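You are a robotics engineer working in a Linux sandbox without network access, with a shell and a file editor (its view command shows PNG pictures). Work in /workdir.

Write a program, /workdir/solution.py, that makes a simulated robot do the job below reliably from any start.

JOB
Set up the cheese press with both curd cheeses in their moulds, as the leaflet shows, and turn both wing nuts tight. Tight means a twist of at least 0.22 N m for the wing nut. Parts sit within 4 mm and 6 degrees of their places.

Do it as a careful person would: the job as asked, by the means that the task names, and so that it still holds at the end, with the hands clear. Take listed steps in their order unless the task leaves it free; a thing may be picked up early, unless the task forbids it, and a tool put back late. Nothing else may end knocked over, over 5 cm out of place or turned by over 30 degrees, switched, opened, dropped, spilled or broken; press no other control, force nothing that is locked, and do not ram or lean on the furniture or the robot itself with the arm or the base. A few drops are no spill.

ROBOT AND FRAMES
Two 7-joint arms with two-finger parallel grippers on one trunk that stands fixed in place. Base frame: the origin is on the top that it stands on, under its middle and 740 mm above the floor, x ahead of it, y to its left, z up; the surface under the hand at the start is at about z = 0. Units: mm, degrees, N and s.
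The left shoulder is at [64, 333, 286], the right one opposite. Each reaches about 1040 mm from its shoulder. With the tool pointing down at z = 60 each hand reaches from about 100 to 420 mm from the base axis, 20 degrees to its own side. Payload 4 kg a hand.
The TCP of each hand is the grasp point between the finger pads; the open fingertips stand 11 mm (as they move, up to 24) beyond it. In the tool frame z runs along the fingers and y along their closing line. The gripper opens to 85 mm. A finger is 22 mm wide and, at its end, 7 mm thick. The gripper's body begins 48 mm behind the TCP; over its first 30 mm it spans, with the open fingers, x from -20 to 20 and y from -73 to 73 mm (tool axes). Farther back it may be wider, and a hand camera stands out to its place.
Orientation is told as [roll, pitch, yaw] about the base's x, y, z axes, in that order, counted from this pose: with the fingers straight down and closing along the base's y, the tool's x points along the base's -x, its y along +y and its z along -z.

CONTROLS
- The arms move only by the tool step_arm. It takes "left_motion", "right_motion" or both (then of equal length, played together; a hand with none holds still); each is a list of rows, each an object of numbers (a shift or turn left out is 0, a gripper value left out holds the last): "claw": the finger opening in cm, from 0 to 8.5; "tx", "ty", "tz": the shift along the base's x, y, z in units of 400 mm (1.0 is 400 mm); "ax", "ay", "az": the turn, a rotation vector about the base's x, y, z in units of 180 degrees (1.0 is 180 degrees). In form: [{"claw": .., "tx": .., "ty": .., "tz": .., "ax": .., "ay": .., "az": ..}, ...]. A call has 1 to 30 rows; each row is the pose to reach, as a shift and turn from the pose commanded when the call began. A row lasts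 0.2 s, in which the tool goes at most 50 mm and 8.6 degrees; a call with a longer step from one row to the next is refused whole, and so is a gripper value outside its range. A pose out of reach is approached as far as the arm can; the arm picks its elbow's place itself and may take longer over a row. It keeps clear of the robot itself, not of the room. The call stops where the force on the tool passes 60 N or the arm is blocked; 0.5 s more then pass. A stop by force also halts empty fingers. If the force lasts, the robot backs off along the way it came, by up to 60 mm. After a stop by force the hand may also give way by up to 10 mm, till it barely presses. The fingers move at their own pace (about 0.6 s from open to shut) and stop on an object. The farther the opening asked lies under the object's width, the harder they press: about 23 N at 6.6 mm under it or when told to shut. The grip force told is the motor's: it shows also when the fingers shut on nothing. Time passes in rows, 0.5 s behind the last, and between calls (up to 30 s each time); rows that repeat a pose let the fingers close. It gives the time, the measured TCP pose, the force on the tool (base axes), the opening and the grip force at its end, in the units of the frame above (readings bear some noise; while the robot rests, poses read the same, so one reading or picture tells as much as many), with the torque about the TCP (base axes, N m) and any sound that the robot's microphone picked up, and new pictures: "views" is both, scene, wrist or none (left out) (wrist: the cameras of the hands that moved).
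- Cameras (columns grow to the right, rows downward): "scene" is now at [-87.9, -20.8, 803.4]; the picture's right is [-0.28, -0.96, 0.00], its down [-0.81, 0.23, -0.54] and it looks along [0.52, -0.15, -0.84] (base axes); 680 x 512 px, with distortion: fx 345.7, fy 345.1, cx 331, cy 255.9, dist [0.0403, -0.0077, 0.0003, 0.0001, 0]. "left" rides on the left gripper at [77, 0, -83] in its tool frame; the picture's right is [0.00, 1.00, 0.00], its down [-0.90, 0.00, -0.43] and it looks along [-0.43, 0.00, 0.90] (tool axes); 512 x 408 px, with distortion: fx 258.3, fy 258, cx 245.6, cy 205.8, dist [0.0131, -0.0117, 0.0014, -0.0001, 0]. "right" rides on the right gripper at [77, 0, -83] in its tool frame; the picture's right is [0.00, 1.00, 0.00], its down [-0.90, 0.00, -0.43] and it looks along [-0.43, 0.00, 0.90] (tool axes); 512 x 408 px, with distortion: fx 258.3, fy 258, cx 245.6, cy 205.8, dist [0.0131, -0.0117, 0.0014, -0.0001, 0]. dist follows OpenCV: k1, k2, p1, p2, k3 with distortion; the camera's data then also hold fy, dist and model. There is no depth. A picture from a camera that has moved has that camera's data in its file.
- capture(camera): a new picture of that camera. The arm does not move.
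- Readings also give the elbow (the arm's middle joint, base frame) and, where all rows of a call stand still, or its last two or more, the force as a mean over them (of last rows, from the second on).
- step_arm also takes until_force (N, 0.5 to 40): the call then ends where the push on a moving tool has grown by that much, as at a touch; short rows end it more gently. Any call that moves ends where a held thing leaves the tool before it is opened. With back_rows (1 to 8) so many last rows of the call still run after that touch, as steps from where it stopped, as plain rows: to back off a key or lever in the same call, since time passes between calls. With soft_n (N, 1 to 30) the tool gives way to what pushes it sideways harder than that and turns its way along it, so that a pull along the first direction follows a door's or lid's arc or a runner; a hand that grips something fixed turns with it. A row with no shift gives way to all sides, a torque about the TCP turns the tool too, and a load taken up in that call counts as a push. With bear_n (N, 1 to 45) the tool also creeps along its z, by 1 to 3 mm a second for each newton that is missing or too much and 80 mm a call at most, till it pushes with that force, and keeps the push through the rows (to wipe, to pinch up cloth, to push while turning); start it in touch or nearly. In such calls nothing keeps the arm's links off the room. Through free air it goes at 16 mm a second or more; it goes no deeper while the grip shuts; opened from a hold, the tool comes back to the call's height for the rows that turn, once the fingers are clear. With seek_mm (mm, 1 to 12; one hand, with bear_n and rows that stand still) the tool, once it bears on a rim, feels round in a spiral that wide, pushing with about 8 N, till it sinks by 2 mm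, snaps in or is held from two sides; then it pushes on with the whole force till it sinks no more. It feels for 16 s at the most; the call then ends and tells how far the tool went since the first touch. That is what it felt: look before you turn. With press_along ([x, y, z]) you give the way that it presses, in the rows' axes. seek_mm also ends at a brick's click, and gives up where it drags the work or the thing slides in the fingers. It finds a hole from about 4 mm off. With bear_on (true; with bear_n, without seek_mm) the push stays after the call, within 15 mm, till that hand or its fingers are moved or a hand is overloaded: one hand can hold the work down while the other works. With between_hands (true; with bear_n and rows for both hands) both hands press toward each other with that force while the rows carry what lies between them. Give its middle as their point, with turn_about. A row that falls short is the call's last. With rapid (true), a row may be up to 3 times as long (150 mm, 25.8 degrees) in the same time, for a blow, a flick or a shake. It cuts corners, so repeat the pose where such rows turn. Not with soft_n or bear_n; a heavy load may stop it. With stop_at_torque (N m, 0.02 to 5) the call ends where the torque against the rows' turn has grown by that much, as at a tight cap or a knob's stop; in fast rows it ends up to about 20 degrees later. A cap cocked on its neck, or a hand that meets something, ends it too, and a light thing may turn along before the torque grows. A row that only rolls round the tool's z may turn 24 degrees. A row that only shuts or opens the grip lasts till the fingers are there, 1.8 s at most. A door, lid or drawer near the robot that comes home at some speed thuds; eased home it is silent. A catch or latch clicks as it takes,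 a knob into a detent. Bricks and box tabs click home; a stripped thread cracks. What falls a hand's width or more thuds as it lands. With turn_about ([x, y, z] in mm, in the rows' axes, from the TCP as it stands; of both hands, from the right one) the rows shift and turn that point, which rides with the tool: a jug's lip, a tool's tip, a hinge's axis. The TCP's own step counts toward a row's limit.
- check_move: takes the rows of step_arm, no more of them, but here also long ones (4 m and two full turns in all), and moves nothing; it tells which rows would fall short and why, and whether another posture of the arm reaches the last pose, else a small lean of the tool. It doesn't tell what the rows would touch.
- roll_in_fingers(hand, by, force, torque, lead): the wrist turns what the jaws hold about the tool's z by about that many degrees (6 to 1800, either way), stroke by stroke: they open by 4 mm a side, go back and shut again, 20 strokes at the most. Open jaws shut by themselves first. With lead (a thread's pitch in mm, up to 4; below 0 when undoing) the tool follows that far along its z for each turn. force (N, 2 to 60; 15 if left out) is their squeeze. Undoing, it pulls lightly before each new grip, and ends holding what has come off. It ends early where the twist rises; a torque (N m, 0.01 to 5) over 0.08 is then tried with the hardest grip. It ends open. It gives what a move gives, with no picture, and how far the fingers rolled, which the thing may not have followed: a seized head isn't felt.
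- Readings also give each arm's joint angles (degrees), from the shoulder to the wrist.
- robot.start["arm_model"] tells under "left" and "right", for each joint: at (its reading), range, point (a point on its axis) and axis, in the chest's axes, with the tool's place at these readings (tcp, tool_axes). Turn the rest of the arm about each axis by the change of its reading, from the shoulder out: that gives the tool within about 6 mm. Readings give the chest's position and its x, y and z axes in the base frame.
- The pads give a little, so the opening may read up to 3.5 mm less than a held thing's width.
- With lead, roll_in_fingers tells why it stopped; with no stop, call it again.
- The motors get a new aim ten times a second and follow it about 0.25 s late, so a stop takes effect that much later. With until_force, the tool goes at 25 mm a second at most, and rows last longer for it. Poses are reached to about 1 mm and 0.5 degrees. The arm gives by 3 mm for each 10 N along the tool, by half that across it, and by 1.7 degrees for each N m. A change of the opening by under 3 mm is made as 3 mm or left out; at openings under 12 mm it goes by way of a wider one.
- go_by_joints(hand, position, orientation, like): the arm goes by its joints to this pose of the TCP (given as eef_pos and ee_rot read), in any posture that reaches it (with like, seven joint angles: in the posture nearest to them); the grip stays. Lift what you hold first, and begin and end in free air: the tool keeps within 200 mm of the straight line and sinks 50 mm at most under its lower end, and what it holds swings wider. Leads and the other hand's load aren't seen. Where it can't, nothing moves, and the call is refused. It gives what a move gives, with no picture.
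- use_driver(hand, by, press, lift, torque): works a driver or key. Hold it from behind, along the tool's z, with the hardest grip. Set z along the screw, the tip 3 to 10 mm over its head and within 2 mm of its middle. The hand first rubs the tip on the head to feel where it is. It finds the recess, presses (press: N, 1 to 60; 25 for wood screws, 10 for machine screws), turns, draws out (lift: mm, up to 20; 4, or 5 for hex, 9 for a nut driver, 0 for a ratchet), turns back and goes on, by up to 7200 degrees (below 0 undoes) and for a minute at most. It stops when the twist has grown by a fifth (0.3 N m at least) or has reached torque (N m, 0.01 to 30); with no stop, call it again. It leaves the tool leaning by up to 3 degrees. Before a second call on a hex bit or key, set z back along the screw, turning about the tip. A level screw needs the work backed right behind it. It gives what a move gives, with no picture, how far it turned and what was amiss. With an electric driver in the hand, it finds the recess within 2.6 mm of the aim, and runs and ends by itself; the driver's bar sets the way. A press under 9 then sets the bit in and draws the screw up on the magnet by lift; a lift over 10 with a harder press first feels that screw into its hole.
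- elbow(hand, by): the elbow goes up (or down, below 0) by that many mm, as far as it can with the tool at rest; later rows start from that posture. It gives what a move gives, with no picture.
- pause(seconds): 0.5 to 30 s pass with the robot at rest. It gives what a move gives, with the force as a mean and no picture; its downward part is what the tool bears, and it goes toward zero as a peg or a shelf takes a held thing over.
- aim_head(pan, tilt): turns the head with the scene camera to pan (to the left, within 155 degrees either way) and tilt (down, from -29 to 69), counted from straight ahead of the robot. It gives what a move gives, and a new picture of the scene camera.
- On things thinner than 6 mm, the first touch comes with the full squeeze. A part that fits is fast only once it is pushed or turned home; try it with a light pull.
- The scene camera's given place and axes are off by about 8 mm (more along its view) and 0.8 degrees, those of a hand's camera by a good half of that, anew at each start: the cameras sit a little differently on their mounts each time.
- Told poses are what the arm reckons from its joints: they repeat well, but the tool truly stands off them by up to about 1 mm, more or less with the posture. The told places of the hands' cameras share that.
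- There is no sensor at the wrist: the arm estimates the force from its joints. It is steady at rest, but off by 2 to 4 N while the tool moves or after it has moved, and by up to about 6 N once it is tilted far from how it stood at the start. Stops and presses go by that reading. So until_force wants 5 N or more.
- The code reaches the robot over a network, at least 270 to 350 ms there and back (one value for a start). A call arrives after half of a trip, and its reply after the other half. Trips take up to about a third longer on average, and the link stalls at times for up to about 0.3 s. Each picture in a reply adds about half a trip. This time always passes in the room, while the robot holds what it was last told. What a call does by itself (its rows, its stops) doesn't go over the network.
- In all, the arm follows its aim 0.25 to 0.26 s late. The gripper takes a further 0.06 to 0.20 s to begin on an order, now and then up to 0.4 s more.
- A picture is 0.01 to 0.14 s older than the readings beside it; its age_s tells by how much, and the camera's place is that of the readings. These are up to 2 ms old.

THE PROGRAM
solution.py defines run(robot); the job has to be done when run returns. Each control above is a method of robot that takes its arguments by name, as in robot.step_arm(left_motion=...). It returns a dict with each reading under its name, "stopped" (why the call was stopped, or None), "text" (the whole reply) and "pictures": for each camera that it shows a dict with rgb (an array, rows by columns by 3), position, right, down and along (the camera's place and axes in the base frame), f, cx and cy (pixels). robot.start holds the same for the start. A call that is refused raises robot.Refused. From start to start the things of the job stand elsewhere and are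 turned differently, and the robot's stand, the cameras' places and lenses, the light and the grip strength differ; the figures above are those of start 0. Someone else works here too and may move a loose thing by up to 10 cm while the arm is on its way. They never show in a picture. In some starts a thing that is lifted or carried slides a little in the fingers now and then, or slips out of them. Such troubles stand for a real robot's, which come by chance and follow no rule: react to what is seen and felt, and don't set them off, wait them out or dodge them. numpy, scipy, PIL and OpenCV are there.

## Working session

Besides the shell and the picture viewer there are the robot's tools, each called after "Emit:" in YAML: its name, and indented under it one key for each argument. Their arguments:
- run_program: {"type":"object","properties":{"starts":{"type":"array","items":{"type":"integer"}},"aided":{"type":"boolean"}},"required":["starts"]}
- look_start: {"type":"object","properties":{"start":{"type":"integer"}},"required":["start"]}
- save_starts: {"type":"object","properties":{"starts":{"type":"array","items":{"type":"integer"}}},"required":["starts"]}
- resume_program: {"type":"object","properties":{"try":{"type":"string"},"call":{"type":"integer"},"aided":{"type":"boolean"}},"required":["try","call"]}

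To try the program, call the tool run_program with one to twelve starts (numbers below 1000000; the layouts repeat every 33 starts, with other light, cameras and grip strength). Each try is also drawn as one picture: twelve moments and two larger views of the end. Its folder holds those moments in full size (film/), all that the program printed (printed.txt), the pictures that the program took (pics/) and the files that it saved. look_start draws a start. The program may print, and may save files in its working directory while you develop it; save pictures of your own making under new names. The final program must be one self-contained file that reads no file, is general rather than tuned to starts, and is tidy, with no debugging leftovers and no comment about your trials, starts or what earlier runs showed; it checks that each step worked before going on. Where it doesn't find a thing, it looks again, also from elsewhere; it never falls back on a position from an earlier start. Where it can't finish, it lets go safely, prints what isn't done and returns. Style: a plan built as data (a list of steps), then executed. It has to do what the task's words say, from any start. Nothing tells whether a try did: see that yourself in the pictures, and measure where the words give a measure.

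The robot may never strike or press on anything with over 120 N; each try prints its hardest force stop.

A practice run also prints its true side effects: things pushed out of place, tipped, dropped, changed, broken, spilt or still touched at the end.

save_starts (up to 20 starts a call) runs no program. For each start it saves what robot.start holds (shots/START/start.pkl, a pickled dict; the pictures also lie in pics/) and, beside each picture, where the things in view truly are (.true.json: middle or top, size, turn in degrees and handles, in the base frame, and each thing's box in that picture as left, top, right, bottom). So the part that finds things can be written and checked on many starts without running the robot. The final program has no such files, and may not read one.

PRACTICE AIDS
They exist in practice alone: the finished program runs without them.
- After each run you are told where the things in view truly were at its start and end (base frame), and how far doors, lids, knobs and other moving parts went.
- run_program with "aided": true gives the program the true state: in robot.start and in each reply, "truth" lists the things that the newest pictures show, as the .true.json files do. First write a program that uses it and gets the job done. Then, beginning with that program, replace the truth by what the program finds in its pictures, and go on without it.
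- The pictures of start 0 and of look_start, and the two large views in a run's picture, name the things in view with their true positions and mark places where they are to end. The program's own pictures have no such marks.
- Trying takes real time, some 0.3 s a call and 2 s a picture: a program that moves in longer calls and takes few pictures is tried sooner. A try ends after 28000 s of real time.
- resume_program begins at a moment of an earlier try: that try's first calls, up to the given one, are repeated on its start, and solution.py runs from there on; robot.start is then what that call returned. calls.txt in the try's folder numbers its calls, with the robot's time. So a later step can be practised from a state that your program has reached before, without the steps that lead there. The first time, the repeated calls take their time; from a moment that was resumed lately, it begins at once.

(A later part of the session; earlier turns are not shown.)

```bash
cd /workdir; cat src/d_arm.py src/e_motion.py
```

```text
# ------------------------------------------------------------------ the robot's body

HANDS = ("left", "right")
DOWN = np.diag([-1.0, 1.0, -1.0, 1.0])
WIDE_OPEN = 85.0
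CAMERA = shift(77, 0, -83) @ turn(y=-25.49) @ turn(z=90)
MAST = [disc(50, 0, 80), block((-100, 87), (-27, 27), (78, 104)), disc(25, 100, 122, -75),
        rod((0, 0, 100), (-165, 0, 770), 24), disc(110, 720, 900, -150)]


def other(hand):
    return HANDS[hand == "left"]


def tip_reach(opening):
    """How far the fingertips stand beyond the grasp point; they swing on 57 mm links."""
    return np.sqrt(57.15 ** 2 - (opening / 2 - 6) ** 2) - 33.0


@lru_cache(maxsize=256)
def hand_solids(opening):
    """Fingers, linkage, body and cameras in the tool frame."""
    tip, gap = tip_reach(opening), opening / 2
    solids = [block((-16, 16), (-28, 28), (-75, -48)), block((-20, 20), (-42, 42), (-102, -70)),
              disc(39, -205, -100), block((-59, -30), (-19, 19), (-123, -83)),
              block((62, 100), (-16, 16), (-118, -84)), block((35, 82), (-48, 48), (-176, -138))]
    for s in SIDES:
        knuckle = (0, s * (gap + 24), tip - 46)
        solids += [block((-11, 11), (s * gap, s * (gap + 7)), (tip - 6, tip)),
                   block((-11, 11), (s * gap, s * (gap + 13)), (tip - 40, tip - 6)),
                   block((-16, 16), (s * (gap + 1), s * (gap + 30)), (tip - 54, tip - 41))]
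        for start, end, half in (((0, s * (55 + 0.08 * opening), -66 - 0.3 * opening), knuckle, (15, 8)),
                                 ((0, s * 13, -78), (0, s * (gap + 8), tip - 48), (19.5, 7))):
            solids.append(Solid((*half, length(np.subtract(end, start)) / 2), along(start, end)))
    return solids


@lru_cache(maxsize=256)
def hand_skin(opening):
    return np.vstack([solid.skin(11 if solid.place[2, 3] > -40 else 19) for solid in hand_solids(opening)])


class Arm:
    """The kinematics of one arm; joint angles and poses come in batches."""

    LINK_RADII = np.array([52.0] * 6 + [47.0] * 6 + [43.0] * 3)

    def __init__(self, model, chest):
        self.limits = np.array(model["range"], float)
        self.rest = np.array(model["at"], float)
        self.points = carry(chest, np.array(model["point"], float))
        self.axes = unit(np.array(model["axis"], float) @ chest[:3, :3].T)
        self.tool = shift(*model["tcp"])
        self.tool[:3, :3] = Rotation.from_matrix(np.transpose(model["tool_axes"])).as_matrix()
        self.tool = chest @ self.tool
        tool, points, axes = (value[0] for value in self.chain(np.zeros((1, 7))))
        self.signs = np.sign([axis[1 if joint % 2 else 2] for joint, axis in enumerate(axes)])
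        self.upright = tool[:3, :3]
        self.shoulder = np.r_[points[0, :2], points[1, 2]]
        self.upper, self.fore, self.wrist = np.diff([*points[[1, 3, 5], 2], tool[2, 3]])
        self.column = [disc(52, 0, 200, *self.shoulder[:2]), disc(58, 200, 340, *self.shoulder[:2])]

    def chain(self, joints):
        """Tool poses, and a point on and the direction of each joint's axis."""
        angles = np.radians(joints - self.rest)
        spin, offset = np.tile(np.eye(3), (len(joints), 1, 1)), np.zeros((len(joints), 3))
        points, axes = [], []
        for angle, point, axis in zip(angles.T, self.points, self.axes):
            points.append(spin @ point + offset)
            axes.append(spin @ axis)
            spin = spin @ Rotation.from_rotvec(angle[:, None] * axis).as_matrix()
            offset = points[-1] - spin @ point
        moves = np.tile(np.eye(4), (len(joints), 1, 1))
        moves[:, :3, :3], moves[:, :3, 3] = spin, offset
        return moves @ self.tool, np.stack(points, 1), np.stack(axes, 1)

    def pose(self, joints):
        return self.chain(np.array([joints], float))[0][0]

    def settle(self, joints, poses, rounds, keep_elbow=False):
        """The nearest joint angles that give the poses, and how far they miss."""
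        for _ in range(rounds):
            tools, points, axes = self.chain(joints)
            spins = Rotation.from_matrix(poses[:, :3, :3] @ tools[:, :3, :3].transpose(0, 2, 1))
            miss = np.c_[poses[:, :3, 3] - tools[:, :3, 3], 200 * spins.as_rotvec()]
            rates = np.concatenate([np.cross(axes, tools[:, None, :3, 3] - points), 200 * axes], 2)
            if keep_elbow:
                rates[:, 2] = 0
            push = np.linalg.solve(rates.transpose(0, 2, 1) @ rates + 25 * np.eye(6), miss[..., None])
            joints = joints + np.clip(np.degrees(rates @ push)[..., 0], -20, 20)
        return joints, length(miss)

    def solve(self, poses, swivel=0.0):
        """Joint angles with the elbow up, and their room to the limits (negative: out of reach)."""
        wrists = poses[:, :3, 3] - self.wrist * poses[:, :3, 2] - self.shoulder
        cosine = (length(wrists) ** 2 - self.upper ** 2 - self.fore ** 2) / (2 * self.upper * self.fore)
        bend = np.arccos(np.clip(cosine, -0.9, 0.995))
        roll = np.full(len(poses), np.radians(swivel))
        ahead, aside = self.fore * np.sin(bend) * np.cos(roll), self.fore * np.sin(bend) * np.sin(roll)
        up = self.upper + self.fore * np.cos(bend)
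        lift = np.arccos(np.clip(wrists[:, 2] / np.hypot(ahead, up), -1, 1)) - np.arctan2(ahead, up)
        swing = np.arctan2(wrists[:, 1], wrists[:, 0]) - np.arctan2(aside, ahead * np.cos(lift) + up * np.sin(lift))
        forearm = Rotation.from_euler("ZYZ", np.c_[swing, lift, roll]) * Rotation.from_euler("y", bend[:, None])
        rest = forearm.inv().as_matrix() @ poses[:, :3, :3] @ self.upright.T
        side = np.where(rest[:, 0, 2] < 0, -1, 1)
        wrist = np.c_[np.arctan2(side * rest[:, 1, 2], side * rest[:, 0, 2]),
                      side * np.arccos(np.clip(rest[:, 2, 2], -1, 1)),
                      np.arctan2(side * rest[:, 2, 1], -side * rest[:, 2, 0])]
        joints = np.degrees(np.c_[swing, lift, roll, bend, wrist]) * self.signs
        joints, miss = self.settle(joints, poses, 6, keep_elbow=True)
        joints = (joints + 180) % 360 - 180
        return joints, np.where(miss < 0.5, self.room(joints), -1.0)

    def room(self, joints):
        """Degrees left to the nearest joint limit; a stretched elbow counts as one."""
        spare = np.minimum(joints - self.limits[:, 0], self.limits[:, 1] - joints)
        spare[..., 3] = np.minimum(spare[..., 3], joints[..., 3] - 18)
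        return spare.min(-1)

    def follow(self, joints, poses):
        """The joint angles through which the arm goes along the poses."""
        track = [np.array([joints], float)]
        for pose in poses:
            reached, miss = self.settle(track[-1], pose[None], 3)
            if miss[0] > 1.5:
                return None
            track.append(reached)
        return np.vstack(track[1:])

    def spheres(self, joints):
        """Tool poses, and the centres of spheres that cover upper arm, forearm and wrist."""
        tools, points, _ = self.chain(joints)
        flange = tools[:, :3, 3] - 215 * tools[:, :3, 2]
        links = ((points[:, 1], points[:, 3], np.linspace(0.3, 1, 6)),
                 (points[:, 3], points[:, 5], np.linspace(0.16, 1, 6)),
                 (points[:, 5], flange, np.linspace(0.33, 1, 3)))
        return tools, np.stack([a + (b - a) * part for a, b, parts in links for part in parts], 1)

    def links(self, joints):
        """The arm at these joint angles as solids, without the hand."""
        tool, points, _ = (value[0] for value in self.chain(np.array([joints], float)))
        ends = [points[1], points[3], points[5], tool[:3, 3] - 215 * tool[:3, 2]]
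        return [rod(a - 40 * unit(b - a), b + 40 * unit(b - a), radius)
                for a, b, radius in zip(ends, ends[1:], (54, 48, 43))]


# ------------------------------------------------------------------ planning and moving

LOOSE_TOP = 45.0
FOLDS = ((-5, 0, 100, 0, 85), (-25, 0, 95, 0, 110), (5, 0, 60, 0, 112))    # joints 2 to 6 of an arm that is drawn in


@dataclass
class Lane:
    """A way for the tool, with the posture at its first pose."""
    cost: float
    index: int
    joints: np.ndarray
    tools: np.ndarray


class Space:
    """What one arm has to keep clear of."""

    def __init__(self, arm, things, body):
        self.arm, self.things, self.body = arm, things, body

    def hand_gap(self, tools, opening, load=None):
        """Clearance of the hand, and of the points of its load, at each tool pose."""
        skin = hand_skin(round(opening))
        if load is not None:
            skin = np.vstack([skin, load])
        points = skin @ tools[:, :3, :3].transpose(0, 2, 1) + tools[:, None, :3, 3]
        radii = np.where(skin[:, 2] < -15, 4.0, 0.0)
        return np.minimum(clearance(points, radii, self.things),
                          clearance(points, radii + 3, self.body + self.arm.column))

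    def arm_gap(self, joints):
        """Clearance of the arm's links, also between the hand and the upper arm."""
        tools, centres = self.arm.spheres(joints)
        radii = Arm.LINK_RADII
        hand = np.stack([tools[:, :3, 3] - back * tools[:, :3, 2] for back in (0, 70, 140)], 1)
        return np.min([clearance(centres, radii + 6, self.things + self.body),
                       clearance(centres[:, 8:], radii[8:] + 6, self.arm.column),
                       length(hand[:, :, None] - centres[:, None, :6]).min((1, 2)) - 115,
                       (centres[..., 2] - radii).min(1)], 0)

    def gap(self, joints, opening, load=None):
        tools = self.arm.chain(joints)[0]
        lowest = tools[:, 2, 3] - 26
        if load is not None:
            lowest = np.minimum(lowest, (tools[:, 2, :3] @ load.T).min(1) + tools[:, 2, 3])
        return np.min([self.hand_gap(tools, opening, load), self.arm_gap(joints), lowest - LOOSE_TOP], 0)

    def lanes(self, tools, opening, near, least=1.5):
        """The usable ones of several straight ways (ways, poses, 4, 4), the best first."""
        count, stops = tools.shape[:2]
        found = []
        for swivel in (0, 25, -25, 50, -50):
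            joints, room = self.arm.solve(tools.reshape(-1, 4, 4), swivel)
            joints, room = joints.reshape(count, stops, 7), room.reshape(count, stops).min(1)
            steady = np.abs(np.diff(joints, axis=1)).max((1, 2), initial=0) < 50
            for index in np.flatnonzero((room > 3) & steady):
                hand_gap, arm_gap = self.hand_gap(tools[index], opening).min(), self.arm_gap(joints[index]).min()
                if hand_gap > least and arm_gap > 4:
                    cost = (4 * np.exp(-hand_gap / 7) + 3 * np.exp(-arm_gap / 15) + 3 * np.exp(-room[index] / 10)
                            + abs(swivel) / 80 + np.abs(joints[index, 0] - near).max() / 300)
                    found.append(Lane(cost, index, joints[index, 0], tools[index]))
            if found and min(lane.cost for lane in found) < 1.5:
                break
        return sorted(found, key=lambda lane: lane.cost)

    def raised(self, joints, height, nearest, farthest):
        """The posture with the tool at least that high and the wrist within a ring round the shoulder."""
        pose = self.arm.pose(joints)
        pose[2, 3] = max(pose[2, 3], height)
        wrist = pose[:3, 3] - self.arm.wrist * pose[:3, 2] - self.arm.shoulder
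        farthest = min(farthest, np.sqrt(max(680 ** 2 - wrist[2] ** 2, nearest ** 2)))
        radius = length(wrist[:2])
        pose[:2, 3] += wrist[:2] * (np.clip(radius, nearest, farthest) / radius - 1)
        reached, miss = self.arm.settle(joints[None], pose[None], 10, keep_elbow=True)
        return reached[0] if miss[0] < 1 and self.arm.room(reached)[0] > 1 else None

    def vias(self, start, goal):
        """Sets of postures to go by: raised and folded ones first, then more and more scattered ones."""
        marks = (start, (start + goal) / 2, goal)
        vias = [self.raised(joints, height, *ring) for joints, height, ring
                in product(marks, (0, 130, 210, 270, 350), ((250, 700), (300, 360), (450, 700), (560, 700)))]
        vias += [np.r_[joints[0], self.arm.signs[1:6] * fold, joints[6]] for joints, fold in product(marks, FOLDS)]
        yield np.unique(np.round([via for via in vias if via is not None], 1), axis=0)
        for count in (90, 240):
            joints = np.repeat(marks, count // 3, 0)
            changes = np.random.default_rng(count).uniform((-200, -200, 0, 0, 0, -40), (200, 200, 220, 0, 0, 40), (count, 6))
            poses = np.array([nudged(pose, change) for pose, change in zip(self.arm.chain(joints)[0], changes)])
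            joints, miss = self.arm.settle(joints, poses, 10, keep_elbow=True)
            yield joints[(miss < 1) & (self.arm.room(joints) > 1)]

    def route(self, start, goal, opening, load=None):
        """The shortest clear chain of postures from start to goal, or None."""
        nodes, blocked = np.array([start, goal]), []
        ends = self.gap(nodes, opening, load).min()
        margin = min(16.0, 0.7 * ends, ends - 2)

        @lru_cache(maxsize=None)
        def clear(leg):
            return all(self.gap(between(*nodes[list(leg)], spacing), opening, load).min() >= margin for spacing in (9, 1.2))

        for vias in self.vias(start, goal):
            nodes = np.vstack([nodes, vias[self.gap(vias, opening, load) >= margin]])
            steps = np.abs(nodes[:, None] - nodes)
            efforts = steps.max(2) + 0.3 * steps[..., :4].sum(2) + 15
            while True:
                efforts[tuple(np.reshape(blocked, (-1, 2)).T.astype(int))] = np.inf
                onward, chain = dijkstra(efforts, indices=1, return_predecessors=True)[1], [0]
                if onward[0] < 0:
                    break
                while chain[-1] != 1:
                    chain.append(onward[chain[-1]])
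                leg = next((leg for leg in zip(chain, chain[1:]) if not clear(leg)), None)
                if leg is None:
                    return nodes[chain[1:]]
                blocked += [leg, leg[::-1]]
        return None


def between(start, goal, spacing):
    """Postures on the straight way through joint space; the wrist's joints may step wider."""
    span = np.max(np.abs(goal - start) * [1, 1, 1, 1, 0.6, 0.6, 0.25])
    return np.linspace(start, goal, int(span / spacing) + 2)[1:]


def line(start, end, shift_step, turn_step=8.0):
    """Evenly spaced poses from behind start up to end."""
    change = difference(start, end)
    count = int(np.ceil(max(length(change[:3]) / shift_step, length(change[3:]) / turn_step, 1e-6)))
    return [nudged(start, change * (step + 1) / count) for step in range(count)]


class Body:
    """The robot's controls in terms of poses, with its latest readings.

    The told place of a hand's camera lies a little off the commanded pose, by an amount that
    changes with the posture; poses are kept in the camera's reckoning, in which things are measured.
    """

    def __init__(self, robot):
        self.robot, self.readings = robot, dict(robot.start)
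        chest = shift(*robot.start["chest position"])
        chest[:3, :3] = np.transpose(robot.start["chest axes"])
        self.arms = {hand: Arm(robot.start["arm_model"][hand], chest) for hand in HANDS}
        self.mounts = {hand: np.eye(4) for hand in HANDS}
        self.offsets = {hand: np.eye(4) for hand in HANDS}
        self.looked_from = np.eye(4)
        self.commanded = {hand: self.reading(hand) for hand in HANDS}

    def call(self, control, **arguments):
        reply = getattr(self.robot, control)(**arguments)
        self.readings.update(reply)
        return reply

    def reading(self, hand):
        pose = shift(*self.readings[hand + "_eef_pos"])
        pose[:3, :3] = Rotation.from_euler("xyz", self.readings[hand + "_ee_rot"], degrees=True).as_matrix()
        return pose @ DOWN

    def pose(self, hand):
        return self.offsets[hand] @ self.reading(hand)

    def aim(self, hand):
        return self.offsets[hand] @ self.commanded[hand]

    def joints(self, hand):
        return np.array(self.readings[hand + "_joint angles"], float)

    def opening(self, hand):
        return float(np.clip(self.readings[hand + "_width"], 0, WIDE_OPEN))

    def squeeze(self, hand):
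        return self.readings[hand + "_grasp_force"]

    def force(self, hand):
        return np.array(self.readings[hand + "_ft_force"], float)

    def twist(self, hand):
        """The torque against a clockwise turn of a hand that points down."""
        return self.readings[hand + "_moment"][2]

    def solids(self, hand, joints=None):
        arm, joints = self.arms[hand], self.joints(hand) if joints is None else joints
        pose = arm.pose(joints)
        return arm.column + arm.links(joints) + [solid.moved(pose) for solid in hand_solids(round(self.opening(hand)))]

    def overview(self):
        view = View(self.call("capture", camera="scene")["pictures"]["scene"])
        view.screens = self.solids("left") + self.solids("right") + MAST[:3]
        return view

    def look(self, hand):
        view = View(self.call("capture", camera=hand)["pictures"][hand], self.mounts[hand])
        view.tool = view.told @ inverse(CAMERA)
        share = 0.6 if length(difference(self.looked_from, view.tool)) < 70 else 1.0
        self.offsets[hand][:3, 3] += share * (view.tool - self.aim(hand))[:3, 3]
        self.looked_from = view.tool
        fingers = [solid for solid in hand_solids(round(self.opening(hand))) if solid.place[0, 3] < 30]
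        view.screens = [solid.moved(view.tool) for solid in fingers] + self.solids(other(hand)) + MAST
        return view

    def play(self, hand, poses, openings=None, **options):
        """One call through the poses; a guarded one returns why it was stopped, if it was."""
        start, scale = self.aim(hand), np.repeat([400, 180], 3)
        rows = [dict(zip(("tx", "ty", "tz", "ax", "ay", "az"), (difference(start, pose) / scale).tolist()))
                for pose in poses]
        for row, opening in zip(rows, openings or ()):
            row["claw"] = float(opening) / 10
        stopped = self.call("step_arm", **{hand + "_motion": rows}, **options)["stopped"]
        reached = poses[-1]
        if "bear_n" in options:
            reached = self.pose(hand)
        elif stopped:
            passed = [start] + [pose for a, b in zip([start, *poses], poses) for pose in line(a, b, 0.2, 0.3)]
            reached = min(passed, key=lambda pose: length(difference(pose, self.pose(hand))))
        self.commanded[hand] = inverse(self.offsets[hand]) @ reached
        if stopped and not options:
            raise Trouble(f"the {hand} arm was stopped: {stopped}")
        return stopped

    def glide(self, hand, *targets, step=30.0, opening=None, **options):
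        """Take the tool along straight lines through the targets, by `step` a row on each."""
        poses = [self.aim(hand)]
        for target, stride in zip(targets, np.broadcast_to(step, len(targets))):
            poses += line(poses[-1], target, stride)
        for row in range(1, len(poses), 30):
            stopped = self.play(hand, poses[row:row + 30], None if opening is None else [opening], **options)
            if stopped:
                return stopped
        return None

    def set_fingers(self, hand, opening):
        self.play(hand, [self.aim(hand)] * 3, [opening])

    def swing(self, hand, joints, splits=2):
        """Go straight through joint space; a way that the robot refuses is tried in halves."""
        pose = self.arms[hand].pose(joints)
        angles = Rotation.from_matrix((pose @ DOWN)[:3, :3]).as_euler("xyz", degrees=True)
        try:
            stopped = self.call("go_by_joints", hand=hand, position=pose[:3, 3].tolist(),
                                orientation=angles.tolist(), like=joints.tolist())["stopped"]
        except self.robot.Refused as refusal:
            if not splits:
                raise Trouble(f"the {hand} arm found no way: {refusal}") from None
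            self.swing(hand, (self.joints(hand) + joints) / 2, splits - 1)
            self.swing(hand, joints, splits - 1)
            return
        self.commanded[hand] = self.reading(hand) if stopped else pose
        if stopped:
            raise Trouble(f"the {hand} arm was stopped: {stopped}")
```

```bash
cd /workdir; cat src/f_scene.py src/h_plan.py; cat dev/shim.py dev/load.py dev/ed.py dev/common.py
```

```text
# ------------------------------------------------------------------ what is known of the table

@dataclass(frozen=True)
class Seat:
    """Where a kind of part belongs in the press."""
    host: str           # the part that guides it there
    span: float         # its distance from the middle of the press
    height: float       # of its foot over the table
    entry: float        # the height at which its foot meets the guide
    look: tuple         # from where it is lined up: behind the seat, aside of it and over the entry


SEATS = {
    "tray": Seat("base", 0, 24, 34, (0, 0, 55)),
    "mould": Seat("tray", RING_SPAN, 28, 42, (0, 0, 45)),
    "cheese": Seat("mould", RING_SPAN, 32, 76, (0, 0, 45)),
    "follower": Seat("mould", RING_SPAN, 66, 76, (0, 0, 45)),
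    "wooden bar": Seat("base", 0, 93.5, POST_TOP, (0, 55, 12)),
    "spring": Seat("base", POST_SPAN, 109.5, POST_TOP, (12, 22, 12)),
    "red bar": Seat("base", 0, 133.5, POST_TOP, (0, 50, 12)),
    "wing nut": Seat("base", POST_SPAN, 153.5, POST_TOP, (12, 20, 12)),
}
NUT_HOME, THREAD_PITCH = 146.0, 1.25


class Scene:
    """The things on the table: those that lie loose and those of the press, by kind and side."""

    def __init__(self):
        self.loose, self.press, self.walls = [], {}, []
        self.area = Area(np.eye(4), (50, 1000), (-700, 700))
        self.ground = Area(np.eye(4), (50, 600), (-350, 350)).grid(40)
        self.lost, self.refuted = {}, []

    @property
    def base(self):
        return self.press["base", 0]

    def things(self, *without):
        return [thing for thing in (*self.press.values(), *self.loose) if thing not in without]

    def loose_ones(self, kind):
        """The loose things of a kind; doubtful ones only if there is no other."""
        things = [thing for thing in self.loose if thing.kind == kind]
        return [thing for thing in things if thing.sure] or things

    def host(self, kind, side):
        return self.press.get((SEATS[kind].host, side)) or self.press[SEATS[kind].host, 0]

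    def seat(self, kind, side):
        seat, host = SEATS[kind], self.host(kind, side)
        pose = host.pose if host.kind == "mould" else host.pose @ shift(side * seat.span)
        return flat(*pose[:2, 3], yaw_of(pose), seat.height)

    def set_leaflet(self, leaflet):
        """The leaflet stands before the wall, and everything else lies in front of it or beside it."""
        self.walls = [block((-1000, 1000), (120, 300), (0, 900), leaflet.pose)]
        self.area = Area(leaflet.pose, (-650, 650), (-640, 120))
        ground = self.area.grid(40)
        self.ground = ground[footprint("leaflet").moved(leaflet.pose).distance(ground) > 10]

    def move_press(self, move):
        for part in self.press.values():
            part.pose = move @ part.pose

    def lose(self, thing):
        self.loose.remove(thing)
        if thing.sure:
            self.lost[thing.kind] = thing.pose[:3, 3]
        else:
            self.refuted.append(thing)

    def overlook(self, view):
        """Find the leaflet and the base in a picture of the whole table; tells whether both are known."""
        view.balance(self.ground)
        if not self.loose:
            self.loose = [sheet for sheet in find(view, ["leaflet"], [], self.area) if is_printed(view, sheet)][:1]
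        if self.loose:
            self.loose[0].sure = True
            self.set_leaflet(self.loose[0])
            self.press = {("base", 0): Thing("base", base.pose) for base in find(view, ["base"], self.loose, self.area)[:1]}
        return bool(self.press)

    def sight(self, view, thing, reach):
        """Measure a loose thing afresh; tells whether it is about where it was thought to be."""
        others = trusted(self.things(thing))
        guesses = [thing.pose, *attitudes(thing, view.eye)]
        match, pose = fit(view, thing.kind, guesses, others, reach, 12 if thing.kind == "wing nut" else 3)
        trace("  sight", thing.kind, match, difference(thing.pose, pose)[:3], lean_of(pose))
        if match < 0.85 * LOOKS[thing.kind].match:
            return False
        seen = judged(view, thing.kind, pose, match)
        thing.pose, thing.range, thing.sure = pose, seen.range, thing.sure or seen.sure
        return True

    def survey(self, view, held=None):
        """Check the loose things that a picture shows well, and seek in it those that are missing."""
        view.balance(self.ground, solids_of(self.things()))
        for thing in list(self.loose):
            distance = length(thing.pose[:3, 3] - view.eye)
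            if (thing.kind != "leaflet" and distance < max(0.9 * thing.range, 300)
                    and Outline(view, thing, self.things(thing)).share > 0.6 and not self.sight(view, thing, 9)):
                self.lose(thing)
        found = [thing for thing in find(view, self.missing(held), self.things(), self.area)
                 if thing.sure or not any(thing.kind == old.kind and thing.overlaps(old) for old in self.refuted)]
        self.loose = [old for old in self.loose if not any(thing.overlaps(old) for thing in found)] + found
        self.loose = [thing for thing in self.loose if thing.sure or thing.kind in self.missing(held)]

    def missing(self, held=None):
        kinds = [thing.kind for thing in self.things() + [held] if thing and thing.sure]
        return [kind for kind, looks in LOOKS.items() if kinds.count(kind) < looks.count]

    def sight_press(self, view, host=None):
        """Measure the press, then the part that is to guide the next one; tells whether it is there."""
        base, others = self.base, self.things(self.base)
        outline, moves = Outline(view, base, others), []
        poses = spread_out(base.pose, 7, 1, (-1, 0, 1))
        for start in (base.pose, poses[outline.match(poses).argmax()]):
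            pose = refine(view, [Thing("base", start)], others, (2, 2, 0.5, 0.02, 0.02, 1)) @ start
            moves.append((outline.match(pose) - 0.06 * len(moves), pose @ inverse(base.pose)))
        match, move = max(moves, key=first)
        trace("  press", match, outline.share, difference(base.pose, move @ base.pose))
        if match < 0.5:
            return False
        self.move_press(move)
        if host not in (None, base):
            host.pose = refine(view, [host], self.things(host), (1, 1, 0.1, 0.01, 0.01, 0.5)) @ host.pose
        return True

    def seek_press(self, view):
        """Find the press where it may have been moved to."""
        def agreement(move):
            parts = [Thing(part.kind, move @ part.pose) for part in self.press.values()]
            outlines = [Outline(view, part, [near for near in parts if near is not part]) for part in parts]
            counts = [len(outline.points) for outline in outlines]
            return np.dot([outline.match(outline.thing.pose) for outline in outlines], counts) / (sum(counts) + 80)

        moves = [fit(view, "base", [guess], trusted(self.loose), 27)[1] @ inverse(self.base.pose)
                 for guess in spread_out(self.base.pose, 100, 50)]
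        match, move = max(((agreement(move), move) for move in moves), key=first)
        trace("  seek press", match, difference(self.base.pose, move @ self.base.pose))
        if match > 0.3:
            self.move_press(move)


def sight_held(view, part, grasp):
    """Measure how a part sits in the fingers; tells how well the picture shows it there."""
    part.pose = view.tool @ inverse(grasp.pose)
    pinch = view.tool @ shift(z=tip_reach(grasp.grip.width) - 6)
    poses = np.array([pinch @ shift(x, y, z) @ turn(y=pitch) @ inverse(pinch) @ part.pose for x in range(-10, 11)
                      for y in (-1, 0, 1) for z in (-2, 0, 2, 4, 6, 8) for pitch in (-8, -4, 0, 4, 8)])
    outline, options = Outline(view, part), []
    spread = (2, 1, 1.5, 1, 1 if part.kind == "wing nut" else 3, 0.01 if part.kind in ROUND else 1)
    for start in (part.pose, poses[outline.match(poses).argmax()]):
        pose = refine(view, [Thing(part.kind, start)], [], spread, pinch, (5, 3, 2, 1.5)) @ start
        options.append((outline.match(pose) - 0.05 * len(options), pose))
    match, part.pose = max(options, key=first)
    trace("  held", part.kind, [option[0] for option in options], difference(inverse(grasp.pose), inverse(view.tool) @ part.pose))
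    grasp.pose = inverse(part.pose) @ view.tool
    return match


# ------------------------------------------------------------------ the plan

@dataclass(frozen=True)
class Step:
    text: str
    action: object
    arguments: tuple = ()


LEAFLET_ORDER = ("tray", "mould", "cheese", "follower", "wooden bar", "spring", "red bar", "wing nut")
ATTEMPTS = 10


def make_plan():
    names = {-1: "first ", 0: "", 1: "second "}
    plan = [Step("find the press", Job.find_press)]
    plan += [Step(f"measure the camera of the {hand} hand", Job.calibrate, (hand,)) for hand in HANDS]
    plan += [Step("measure the leaflet", Job.measure_leaflet), Step("look for the parts", Job.count_parts)]
    plan += [Step(f"set the {names[side]}{kind} in its place", Job.put, (kind, side))
             for kind in LEAFLET_ORDER for side in (SIDES if SEATS[kind].span else (0,))]
    plan += [Step("turn the first wing nut down to the bar", Job.screw, (-1, False)),
             Step("turn the second wing nut tight", Job.screw, (1, True)),
             Step("turn the first wing nut tight", Job.screw, (-1, True)),
             Step("try the second wing nut again", Job.screw, (1, True))]
    return plan


def carry_out(job, step):
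    """Try a step, getting clear after each trouble; tells whether it was done."""
    for attempt in range(ATTEMPTS):
        try:
            if attempt:
                job.recover()
            step.action(job, *step.arguments)
            return True
        except (Trouble, job.body.robot.Refused) as trouble:
            print(f"{step.text}: {trouble}")
            trace("TROUBLE", step.text, trouble)
    return False


def run(robot):
    job, plan = Job(robot), make_plan()
    while plan and carry_out(job, plan[0]):
        plan.pop(0)
    if job.scene.press:
        carry_out(job, Step("stand clear", Job.stand_clear))
    print("Not done: " + "; ".join(step.text for step in plan) if plan else "The press is set up and both wing nuts are tight.")


import pickle,traceback
np.set_printoptions(precision=2,suppress=True,linewidth=200)
JOB=None; TRACE=open('trace.txt','w')
def trace(*a):
    print(f"{JOB.body.readings['time']:.0f}" if JOB else '',*[f'{x:.2f}' if isinstance(x,(float,np.floating)) else np.array(x) if isinstance(x,list) else x for x in a],flush=True,file=TRACE)
NAMES={'cheese press base':'base','whey tray':'tray','wooden press bar':'wooden bar','red top bar':'red bar','cheese mould':'mould','curd cheese':'cheese','wooden follower':'follower','press spring':'spring','wing nut':'wing nut','curd board':'board','cheese press leaflet':'leaflet'}
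LOG=open('log.pkl','wb'); COUNT=[0,0]
_init,_look,_call,_run,_carry=Job.__init__,Body.look,Body.call,run,carry_out
def init(self,robot):
    global JOB
    _init(self,robot); JOB=self; pickle.dump({k:v for k,v in robot.start.items() if k!='pictures'},open('start.pkl','wb'))
def call(self,control,**a):
    r=_call(self,control,**a); COUNT[1]+=1
    for l in r.get('text','').splitlines():
        if any(w in l for w in('sound','hear','thud','crack','short')): trace('TEXT',COUNT[1],l[:150])
    return r
def state():
    s=JOB.scene
    return dict(mounts=dict(JOB.body.mounts),press={k:t.pose for k,t in s.press.items()},loose=[(t.kind,t.pose,t.range,t.sure) for t in s.loose],hand=JOB.hand,commanded=dict(JOB.body.commanded),offsets={h:o.copy() for h,o in JOB.body.offsets.items()},held=JOB.held and JOB.held.kind,grasp=JOB.grasp and (JOB.grasp.grip.__dict__,JOB.grasp.pose),lost=dict(s.lost),calls=COUNT[1])
def look(self,hand):
    v=_look(self,hand); p=dict(self.readings['pictures'][hand]); p['rgb']=cv2.imencode('.jpg',p['rgb'],[cv2.IMWRITE_JPEG_QUALITY,98,cv2.IMWRITE_JPEG_SAMPLING_FACTOR,cv2.IMWRITE_JPEG_SAMPLING_FACTOR_444])[1]
    pickle.dump(dict(state(),hand=hand,pic=p,truth=self.readings.get('truth'),readings={k:x for k,x in self.readings.items() if k not in('pictures','text','truth')}),LOG); LOG.flush()
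    trace('picture',COUNT[0],'call',COUNT[1]); COUNT[0]+=1
    for t in self.readings.get('truth') or []:
        if JOB.held and NAMES[t['name']]==JOB.held.kind and length(t['centre']-v.tool[:3,3])<70: trace('  truly held',carry(inverse(v.tool),np.array(t['centre'])),t['tilt'])
    return v
def carry_out(job,step):
    trace('STEP',step.text,'call',COUNT[1]); return _carry(job,step)
def run(robot):
    try: _run(robot)
    except Exception: print(traceback.format_exc()[-400:]); trace(traceback.format_exc())
Job.__init__,Body.look,Body.call=init,look,call
import glob,os,re
def source(): return ''.join(open(f).read() for f in sorted(glob.glob('/workdir/src/[a-y]_*.py')))
def load(quiet=True):
    import sys,importlib; name=f'sol{os.getpid()}'; sys.dont_write_bytecode=True; os.makedirs('/tmp/sols',exist_ok=True); sys.path.append('/tmp/sols')
    open(f'/tmp/sols/{name}.py','w').write(source()+'\n\ndef trace(*a): '+('pass' if quiet else 'print(*a)')+'\n')
    return importlib.import_module(name)
def build(*names):
    open('/workdir/solution.py','w').write(source()+''.join(open('/workdir/dev/'+n+'.py').read() for n in ('shim',*names)))
if __name__=='__main__':
    import sys; build(*sys.argv[1:])
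def edit(f,*pairs):
    f='/workdir/src/'+f if '/' not in f else f
    s=open(f).read()
    for a,b in pairs:
        assert s.count(a)==1,(f,a,s.count(a)); s=s.replace(a,b)
    open(f,'w').write(s)
def cut(f,a,b,new):
    f='/workdir/src/'+f if '/' not in f else f
    s=open(f).read(); assert s.count(a)==1,(a,s.count(a)); i=s.index(a); j=s.index(b,i+1) if b else len(s)
    open(f,'w').write(s[:i]+new+s[j:])
STARTS={}
import os,json,pickle,numpy as np,cv2
def truth(s):
    return json.load(open(f'/workdir/shots/{s%33}/pics/000_scene.true.json'))['things']
def start(s):
    return pickle.load(open(f'/workdir/shots/{s}/start.pkl','rb'))
def readlog(run):
    f=open(f'/workdir/runs/{run}/log.pkl','rb'); L=[]
    if os.path.exists(f'/workdir/runs/{run}/start.pkl'): STARTS[int(run.split('start')[1])]=pickle.load(open(f'/workdir/runs/{run}/start.pkl','rb'))
    while f.peek(1):
        x=pickle.load(f); L+=x if isinstance(x,list) else [x]
    for l in L:
        if 'pic' in l and l['pic']['rgb'].ndim<3: l['pic']['rgb']=cv2.imdecode(l['pic']['rgb'],1)
    return L
NAMES={'cheese press base':'base','whey tray':'tray','wooden press bar':'wooden bar','red top bar':'red bar','cheese mould':'mould','curd cheese':'cheese','wooden follower':'follower','press spring':'spring','wing nut':'wing nut','curd board':'board','cheese press leaflet':'leaflet'}
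def things_of(S,truth):
    return [S.Thing(NAMES[t['name']],S.flat(*t['centre'][:2],t['yaw'],max(0,t['foot_top_z'][0]))) for t in truth]
def overlay(view,outs,zoom=4,pad=12,poses=None,box=None):
    tr=[o.trace(o.thing.pose if poses is None else p)[0] for o,p in zip(outs,poses or outs)]
    al=np.vstack(tr)
    if box is None:
        lo=np.maximum(al.min(0)-pad,0).astype(int); hi=np.minimum(al.max(0)+pad,view.rgb.shape[1::-1]).astype(int)
    else: lo,hi=np.array(box[:2]),np.array(box[2:])
    if zoom>20: zoom=zoom/max(hi-lo)
    im=view.rgb[lo[1]:hi[1],lo[0]:hi[0]]; im=(255*(im/np.percentile(im,99.7)).clip(0,1)**0.8).astype(np.uint8)
    im=cv2.resize(im,None,fx=zoom,fy=zoom,interpolation=cv2.INTER_CUBIC)
    for p in (al-lo+.5)*zoom-.5: cv2.circle(im,(int(p[0]*16),int(p[1]*16)),16,(0,255,0),-1,cv2.LINE_AA,4)
    return im
class R: pass
def restore(S,s,l):
    r=R(); r.start=STARTS.get(s) or start(s); job=S.Job(r); sc=job.scene; b=job.body
    b.readings.update(l['readings']); b.mounts=l['mounts']; b.commanded=l['commanded']; b.offsets={h:o.copy() if o.shape==(4,4) else np.eye(4) for h,o in l['offsets'].items()}
    sc.press={k:S.Thing(k[0],p) for k,p in l['press'].items()}; sc.loose=[S.Thing(*x) for x in l['loose']]
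    sc.set_leaflet(sc.loose_ones('leaflet')[0]); job.hand=l['hand']; g=l['grasp']; job.grasp=None if g is None else S.Grasp(S.Grip(**g[0]),g[1],0) if isinstance(g,tuple) else S.Grasp(S.GRIPS[l['held'] or 'mould'][0],g,0)
    if l['held']: job.held=S.Thing(l['held'],b.pose(job.hand)@S.inverse(job.grasp.pose))
    return job
def view_of(S,job,l):
    job.body.robot.capture=lambda camera:{'pictures':{camera:l['pic']}}
    return job.body.look(l['hand'])
```

```bash
cd /workdir; sed -n 1,330p src/g_job.py
```

```text
# ------------------------------------------------------------------ ways to take and set parts

PITCHES = (0, 15, 30, 45)
NUT_GRIP, NUT_OPENING = GRIPS["wing nut"][0], 60.0
STROKE = (-15.0, 180.0)
TIGHT = 0.6     # N m as read: well over what is asked, since the reading is coarse


@dataclass
class Grasp:
    grip: Grip
    pose: np.ndarray    # of the tool, in the part's frame
    toll: float


def grasps(kind):
    """The ways to hold a part, the best liked first; a pitched hand leans away from its camera."""
    options = []
    for grip, pitch in product(GRIPS[kind], PITCHES):
        lean = np.radians(pitch)
        tips = shift(5 - 11 * np.cos(lean) if pitch else 0, 0, grip.tips + 11 * np.sin(lean))
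        pose = flat(*grip.spot) @ tips @ turn(y=pitch) @ DOWN @ shift(z=-tip_reach(grip.width))
        options.append(Grasp(grip, pose, grip.toll + pitch / 15))
    return sorted(options, key=lambda grasp: grasp.toll)


def turns_of(kind):
    return [turn(z=angle) for angle in (ANY_TURN if kind in ROUND else HALF_TURNS)]


def facing(kind, pose, wanted):
    """Of the turns in which a part at this pose looks the same, the one nearest to the wanted pose."""
    angle = yaw_of(inverse(pose) @ wanted)
    return pose @ turn(z=angle if kind in ROUND else 180 * round(angle / 180))


def way_down(tool):
    """The pose from which to look at a part, one just over it, and the grasp."""
    over = shift(z=25) @ tool
    return over @ shift(z=55 / tool[2, 2]), over, tool


@dataclass
class Transfer:
    """A way to take a part: to its seat, or first to a stop on the table."""
    cost: float
    part: Thing
    hand: str
    grasp: Grasp
    lane: Lane
    stop: np.ndarray = None


class Planner:
    """Chooses hands, grasps and ways."""

    def __init__(self, body, scene):
        self.body, self.scene = body, scene

    @cached_property
    def rests(self):
        """For each arm a folded posture, turned outward as far as the wall allows."""
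        rests = {}
        for hand, side in zip(HANDS, (1, -1)):
            arm = self.body.arms[hand]
            joints = arm.signs * [(side * swing, *FOLDS[0], 0) for swing in (85, 100, 70, 120, 140, 160, 50)]
            rests[hand] = joints[np.argmax(Space(arm, self.scene.walls, MAST).gap(joints, WIDE_OPEN))]
        return rests

    def space(self, hand, *without, rested=True):
        """The room of one arm, with the other arm at rest or as it stands."""
        idle = other(hand)
        return Space(self.body.arms[hand], solids_of(self.scene.things(*without)) + self.scene.walls,
                     MAST + self.body.solids(idle, self.rests[idle] if rested else None))

    def lanes(self, hand, ways, opening, *without, least=1.5):
        return self.space(hand, *without).lanes(np.array(ways), opening, self.body.joints(hand), least)

    def table_lanes(self, hand, part, pose, grasp):
        """Ways down to a part that lies, or is to lie, at a pose."""
        ways = [way_down(tool) for spin in turns_of(part.kind) for tool in [pose @ spin @ grasp.pose] if tool[2, 2] < -0.45]
        return self.lanes(hand, ways, grasp.grip.width + 18, part) if ways else []

    def seat_lanes(self, hand, kind, side, grasp):
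        """Ways down to a seat: a pose over the posts, the one to look from, the entry and the lowest."""
        seat, ways = SEATS[kind], []
        back, aside, over = seat.look
        for angle, way in product(ANY_TURN if side else HALF_TURNS, SIDES if aside else (0,)):
            entry = self.scene.seat(kind, side) @ flat(0, 0, angle, seat.entry - seat.height)
            places = (shift(back, way * aside, POST_TOP + 12 - seat.entry), shift(back, way * aside, over), np.eye(4),
                      shift(z=2 - grasp.grip.tips if kind == "cheese" else seat.height - seat.entry))
            ways.append([entry @ place @ grasp.pose for place in places])
        return self.lanes(hand, ways, grasp.grip.width + 10) if grasp.grip.firm else []

    def nut_tool(self, side, yaw, tips):
        """The tool upright over a post, with its shut fingertips at a height."""
        place = self.scene.seat("wing nut", side)
        return flat(*place[:2, 3], yaw, tips + tip_reach(NUT_GRIP.width)) @ DOWN

    def nut_lanes(self, hand, side):
        """Ways through a whole stroke at a nut, from a pose over its beginning."""
        ways = [[self.nut_tool(side, yaw, 200) @ turn(z=STROKE[0])]
                + [self.nut_tool(side, yaw, NUT_HOME + 4) @ turn(z=roll) for roll in np.linspace(*STROKE, 6)]
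                for yaw in ANY_TURN]
        return self.lanes(hand, ways, NUT_OPENING, self.scene.press["wing nut", side])

    def transfer(self, part, pose, side, working):
        """The best way to take a part from a pose straight to its seat, or None."""
        options = []
        for grasp, hand in product(grasps(part.kind), HANDS):
            if grasp.grip.firm and all(option.cost > 2 + grasp.toll for option in options):
                picks = self.table_lanes(hand, part, pose, grasp)
                seats = picks and self.seat_lanes(hand, part.kind, side, grasp)
                if seats:
                    cost = picks[0].cost + seats[0].cost + grasp.toll + 0.4 * (hand != working)
                    options.append(Transfer(cost, part, hand, grasp, picks[0]))
        return min(options, key=lambda option: option.cost, default=None)

    def free_places(self, part, near):
        """Poses in the middle of the table with room round a part, the nearest to a point first."""
        middle = Area(self.scene.area.frame, (-450, 451), (-500, -90))
        places = [flat(*point[:2], yaw) for point in middle.grid(50)
                  for yaw in ((0,) if part.kind in ROUND else (0, 45, 90, 135))]
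        solids = solids_of(self.scene.things(part)) + MAST + [solid for arm in self.body.arms.values() for solid in arm.column]
        gaps = clearance(np.array([carry(place, part_skin(part.kind)) for place in places]), 0, solids, 60)
        order = np.argsort([length(place[:2, 3] - near[:2]) - 6 * gap for place, gap in zip(places, gaps)])
        return [places[index] for index in order if gaps[index] > 20]

    def relay(self, part, side):
        """A way to take a part to a free place from which it can go to its seat, or None."""
        picks = [Transfer(lanes[0].cost + grasp.toll, part, hand, grasp, lanes[0])
                 for grasp, hand in product(grasps(part.kind), HANDS)
                 for lanes in [self.table_lanes(hand, part, part.pose, grasp)] if lanes]
        picks, options = sorted(picks, key=lambda pick: pick.cost)[:4], []
        for place in self.free_places(part, self.scene.base.pose[:3, 3])[:60] if picks else ():
            for pick in picks:
                drops = self.table_lanes(pick.hand, part, place, pick.grasp)
                if drops:
                    onward = self.transfer(part, place, side, pick.hand)
                    if onward:
                        options.append(replace(pick, cost=pick.cost + drops[0].cost + onward.cost, stop=place))
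                    break
            if len(options) == 4:
                break
        return min(options, key=lambda option: option.cost, default=None)

    def vantage(self, hand, points, weights, height):
        """How much of the weighted points the best place for a hand's camera shows, and its lane."""
        tools = np.array([flat(*point[:2], yaw, height) @ DOWN for point in self.scene.area.grid(110)
                          for yaw in range(0, 360, 45)])
        tools = tools[self.body.arms[hand].solve(tools)[1] > 3]
        cameras = np.linalg.inv(tools @ CAMERA)
        x, y, depth = np.moveaxis(points @ cameras[:, :3, :3].transpose(0, 2, 1) + cameras[:, None, :3, 3], -1, 0)
        near = np.exp(-(np.hypot(np.hypot(x, y), depth) / (1.35 * height + 130)) ** 6)
        gains = ((np.abs(x) < 0.8 * depth) & (y > -0.65 * depth) & (y < 0.12 * depth)) * near @ weights
        best = np.argsort(-gains)[:40]
        options = [(gains[best[lane.index]] / (1 + lane.cost / 3), lane)
                   for lane in self.lanes(hand, tools[best, None], WIDE_OPEN, least=20)]
        return max(options, key=first, default=(0, None))


# ------------------------------------------------------------------ the job

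class Job:
    """The steps of the work; each raises Trouble where its check fails, and can then be tried again."""

    def __init__(self, robot):
        self.body, self.scene = Body(robot), Scene()
        self.planner = Planner(self.body, self.scene)
        self.hand, self.held, self.grasp = HANDS[0], None, None
        self.unseen, self.misses = None, 0

    # -------------------------------------------------------------- going about

    def load(self):
        """Points on what the working hand holds, in its tool frame."""
        return carry(inverse(self.grasp.pose), part_skin(self.held.kind)) if self.held else None

    def travel(self, hand, joints):
        body = self.body
        route = self.planner.space(hand, rested=False).route(body.joints(hand), joints, body.opening(hand), self.load())
        if route is None:
            raise Trouble(f"the {hand} arm has no clear way")
        for posture in route:
            body.swing(hand, posture)

    def rest(self, hand):
        posture = np.r_[self.planner.rests[hand][:6], self.body.joints(hand)[6]]
        if np.abs(self.body.joints(hand) - posture).max() > 10:
            self.travel(hand, posture)

    def use(self, hand):
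        """Make this the working hand."""
        self.rest(other(hand))
        self.hand = hand

    def rise(self, height):
        """Take the working hand up to a height, or as near to it as the arm has reach and room."""
        body, hand = self.body, self.hand
        poses = line(body.aim(hand), shift(z=max(0, height - body.aim(hand)[2, 3])) @ body.aim(hand), 10)
        space = Space(body.arms[hand], self.scene.walls, MAST + body.solids(other(hand)))
        while poses:
            track = body.arms[hand].follow(body.joints(hand), poses)
            if track is not None:
                gaps = np.minimum(space.hand_gap(np.array(poses), body.opening(hand), self.load()), space.arm_gap(track))
                if gaps.min() >= min(gaps[0], 4):
                    body.glide(hand, poses[-1], step=15)
                    return
            poses.pop()

    # -------------------------------------------------------------- looking

    def look(self):
        """A picture by the working hand; what it holds is measured in it."""
        view = self.body.look(self.hand)
        if self.held:
            if not self.grips() or sight_held(view, self.held, self.grasp) < 0.2:
                raise Trouble(f"the {self.held.kind} is not in the fingers as it should be")
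            view.screens += self.held.solids
        return view

    def grips(self):
        """Whether the fingers are stopped by the part."""
        width = self.grasp.grip.width
        return max(1.0, width - 4.5) < self.body.opening(self.hand) < width + 3 and self.body.squeeze(self.hand) > 1.2

    def survey(self, view):
        self.scene.survey(view, self.held)
        ground = self.scene.ground
        shown = view.shows(ground + (0, 0, 5), solids_of(self.scene.things()))
        doubt = np.where(shown, np.clip((length(ground - view.eye) / 600) ** 6, 0.03, 0.8), 0.6)
        self.unseen = self.unseen * np.where(view.frames(view.project(ground), 30), doubt, 1)

    def find_press(self):
        """Find the leaflet and the base with the head's camera, from elsewhere if need be."""
        body = self.body
        pan, tilt = body.readings["head pan, tilt"]
        if not self.scene.overlook(body.overview()):
            for hand in HANDS:
                pose, shoulder = body.aim(hand), body.arms[hand].shoulder
                inward = (shoulder - pose[:3, 3]) * (1 - 330 / length((shoulder - pose[:3, 3])[:2]))
                body.glide(hand, shift(z=380 - pose[2, 3]) @ pose, shift(*inward[:2], 380 - pose[2, 3]) @ pose)
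            for aside in (0, 35, -35):
                body.call("aim_head", pan=pan + aside, tilt=tilt)
                if self.scene.overlook(body.overview()):
                    break
            else:
                raise Trouble("the leaflet and the base of the press are not to be seen")
        self.unseen = np.ones(len(self.scene.ground))

    def calibrate(self, hand):
        """Find how a hand's camera truly sits, from views of the base all round."""
        body, scene, views, seen = self.body, self.scene, [], []
        self.use(hand)
        sense = -1 if body.joints(hand)[6] > 0 else 1
        for roll, distance, aside in ((-135, 290, 30), (-45, 350, -30), (45, 290, 30), (135, 350, -30)):
            middle = shift(*scene.base.pose[:2, 3], 60)
            axis = unit(np.cross((0, 0, 1), body.arms[hand].shoulder - middle[:3, 3]))
            for lean in PITCHES:
                ways = [[middle @ turn(*lean * axis) @ turn(z=yaw) @ shift(-20, aside, distance - 125) @ DOWN]
                        for yaw in range(0, 360, 10)]
                lanes = [lane for lane in self.planner.lanes(hand, ways, WIDE_OPEN, least=20)
                         if abs(lane.joints[6] - sense * roll) < 20]
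                if lanes:
                    self.travel(hand, lanes[0].joints)
                    views.append(body.look(hand))
                    seen.append(self.base_in(views[-1], 22 if seen else 40))
                    break
        if len(views) < 3:
            raise Trouble(f"the {hand} hand cannot look at the base from all round")
        alone, poses = zip(*seen)
        mount, base, together = find_mount(views, poses)
        trace("calibrated", hand, difference(np.eye(4), mount), together, list(alone))
        if np.min(np.divide(together, alone)) < 0.88:
            raise Trouble(f"the pictures of the {hand} hand do not agree")
        body.mounts[hand], scene.base.pose = mount, base
        for view in views:
            self.survey(view)

    def base_in(self, view, reach):
        """How well and at what pose a camera that may sit a little off shows the bare base."""
        scene, options = self.scene, []
        for depth in (0, -9, 9, -18, 18):
            _, pose = fit(view, "base", [shift(*depth * view.pose[:3, 2]) @ scene.base.pose], scene.loose, reach)
            pose = refine(view, [Thing("base", pose)], scene.loose, (5, 5, 10, 1, 1, 1), reaches=(8, 6, 4, 3, 2)) @ pose
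            options.append((Outline(view, Thing("base", pose), scene.loose).match(pose), pose))
        match, pose = max(options, key=first)
        if match < 0.5:
            self.seek_press()
            raise Trouble("the base is not where it was")
        scene.base.pose = flat(*pose[:2, 3], yaw_of(pose))
        return match, pose

    def look_at(self, points, weights, height):
        """Look at as much as can be of the weighted points; gives the picture and how much that is."""
        options = [(gain * (1 if hand == self.hand else 0.4), hand, lane) for hand in HANDS
                   for gain, lane in [self.planner.vantage(hand, points, weights, height)] if lane]
        gain, hand, lane = max(options, key=first)
        trace("look at", hand, gain, weights.sum(), self.scene.missing(self.held))
        self.use(hand)
        self.travel(hand, lane.joints)
        return self.look(), gain

    def measure_leaflet(self):
        """The arms have to pass close by the leaflet, so it is measured better than the head's camera can."""
        leaflet = self.scene.loose_ones("leaflet")[0]
        rim = carry(leaflet.pose, EDGES["leaflet"][0][:, 0])
        for height in (300, 380):
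            view, _ = self.look_at(rim, np.exp(-rim[:, 2] / 100), height)
            found = self.scene.sight(view, leaflet, 45)
            self.scene.set_leaflet(leaflet)
            self.survey(view)
            if found:
                return

    def explore(self, enough, looks):
        """Look at what has been seen least, till there is enough."""
        for _ in range(looks):
            if enough():
                return
            if self.unseen.sum() < 8:
                self.unseen, self.misses = np.ones_like(self.unseen), self.misses + 1
            view, gain = self.look_at(self.scene.ground, self.unseen, 220 if self.misses % 2 else 290)
            self.survey(view)
            if gain < 2:
                self.unseen[:] = 0

    def count_parts(self):
```

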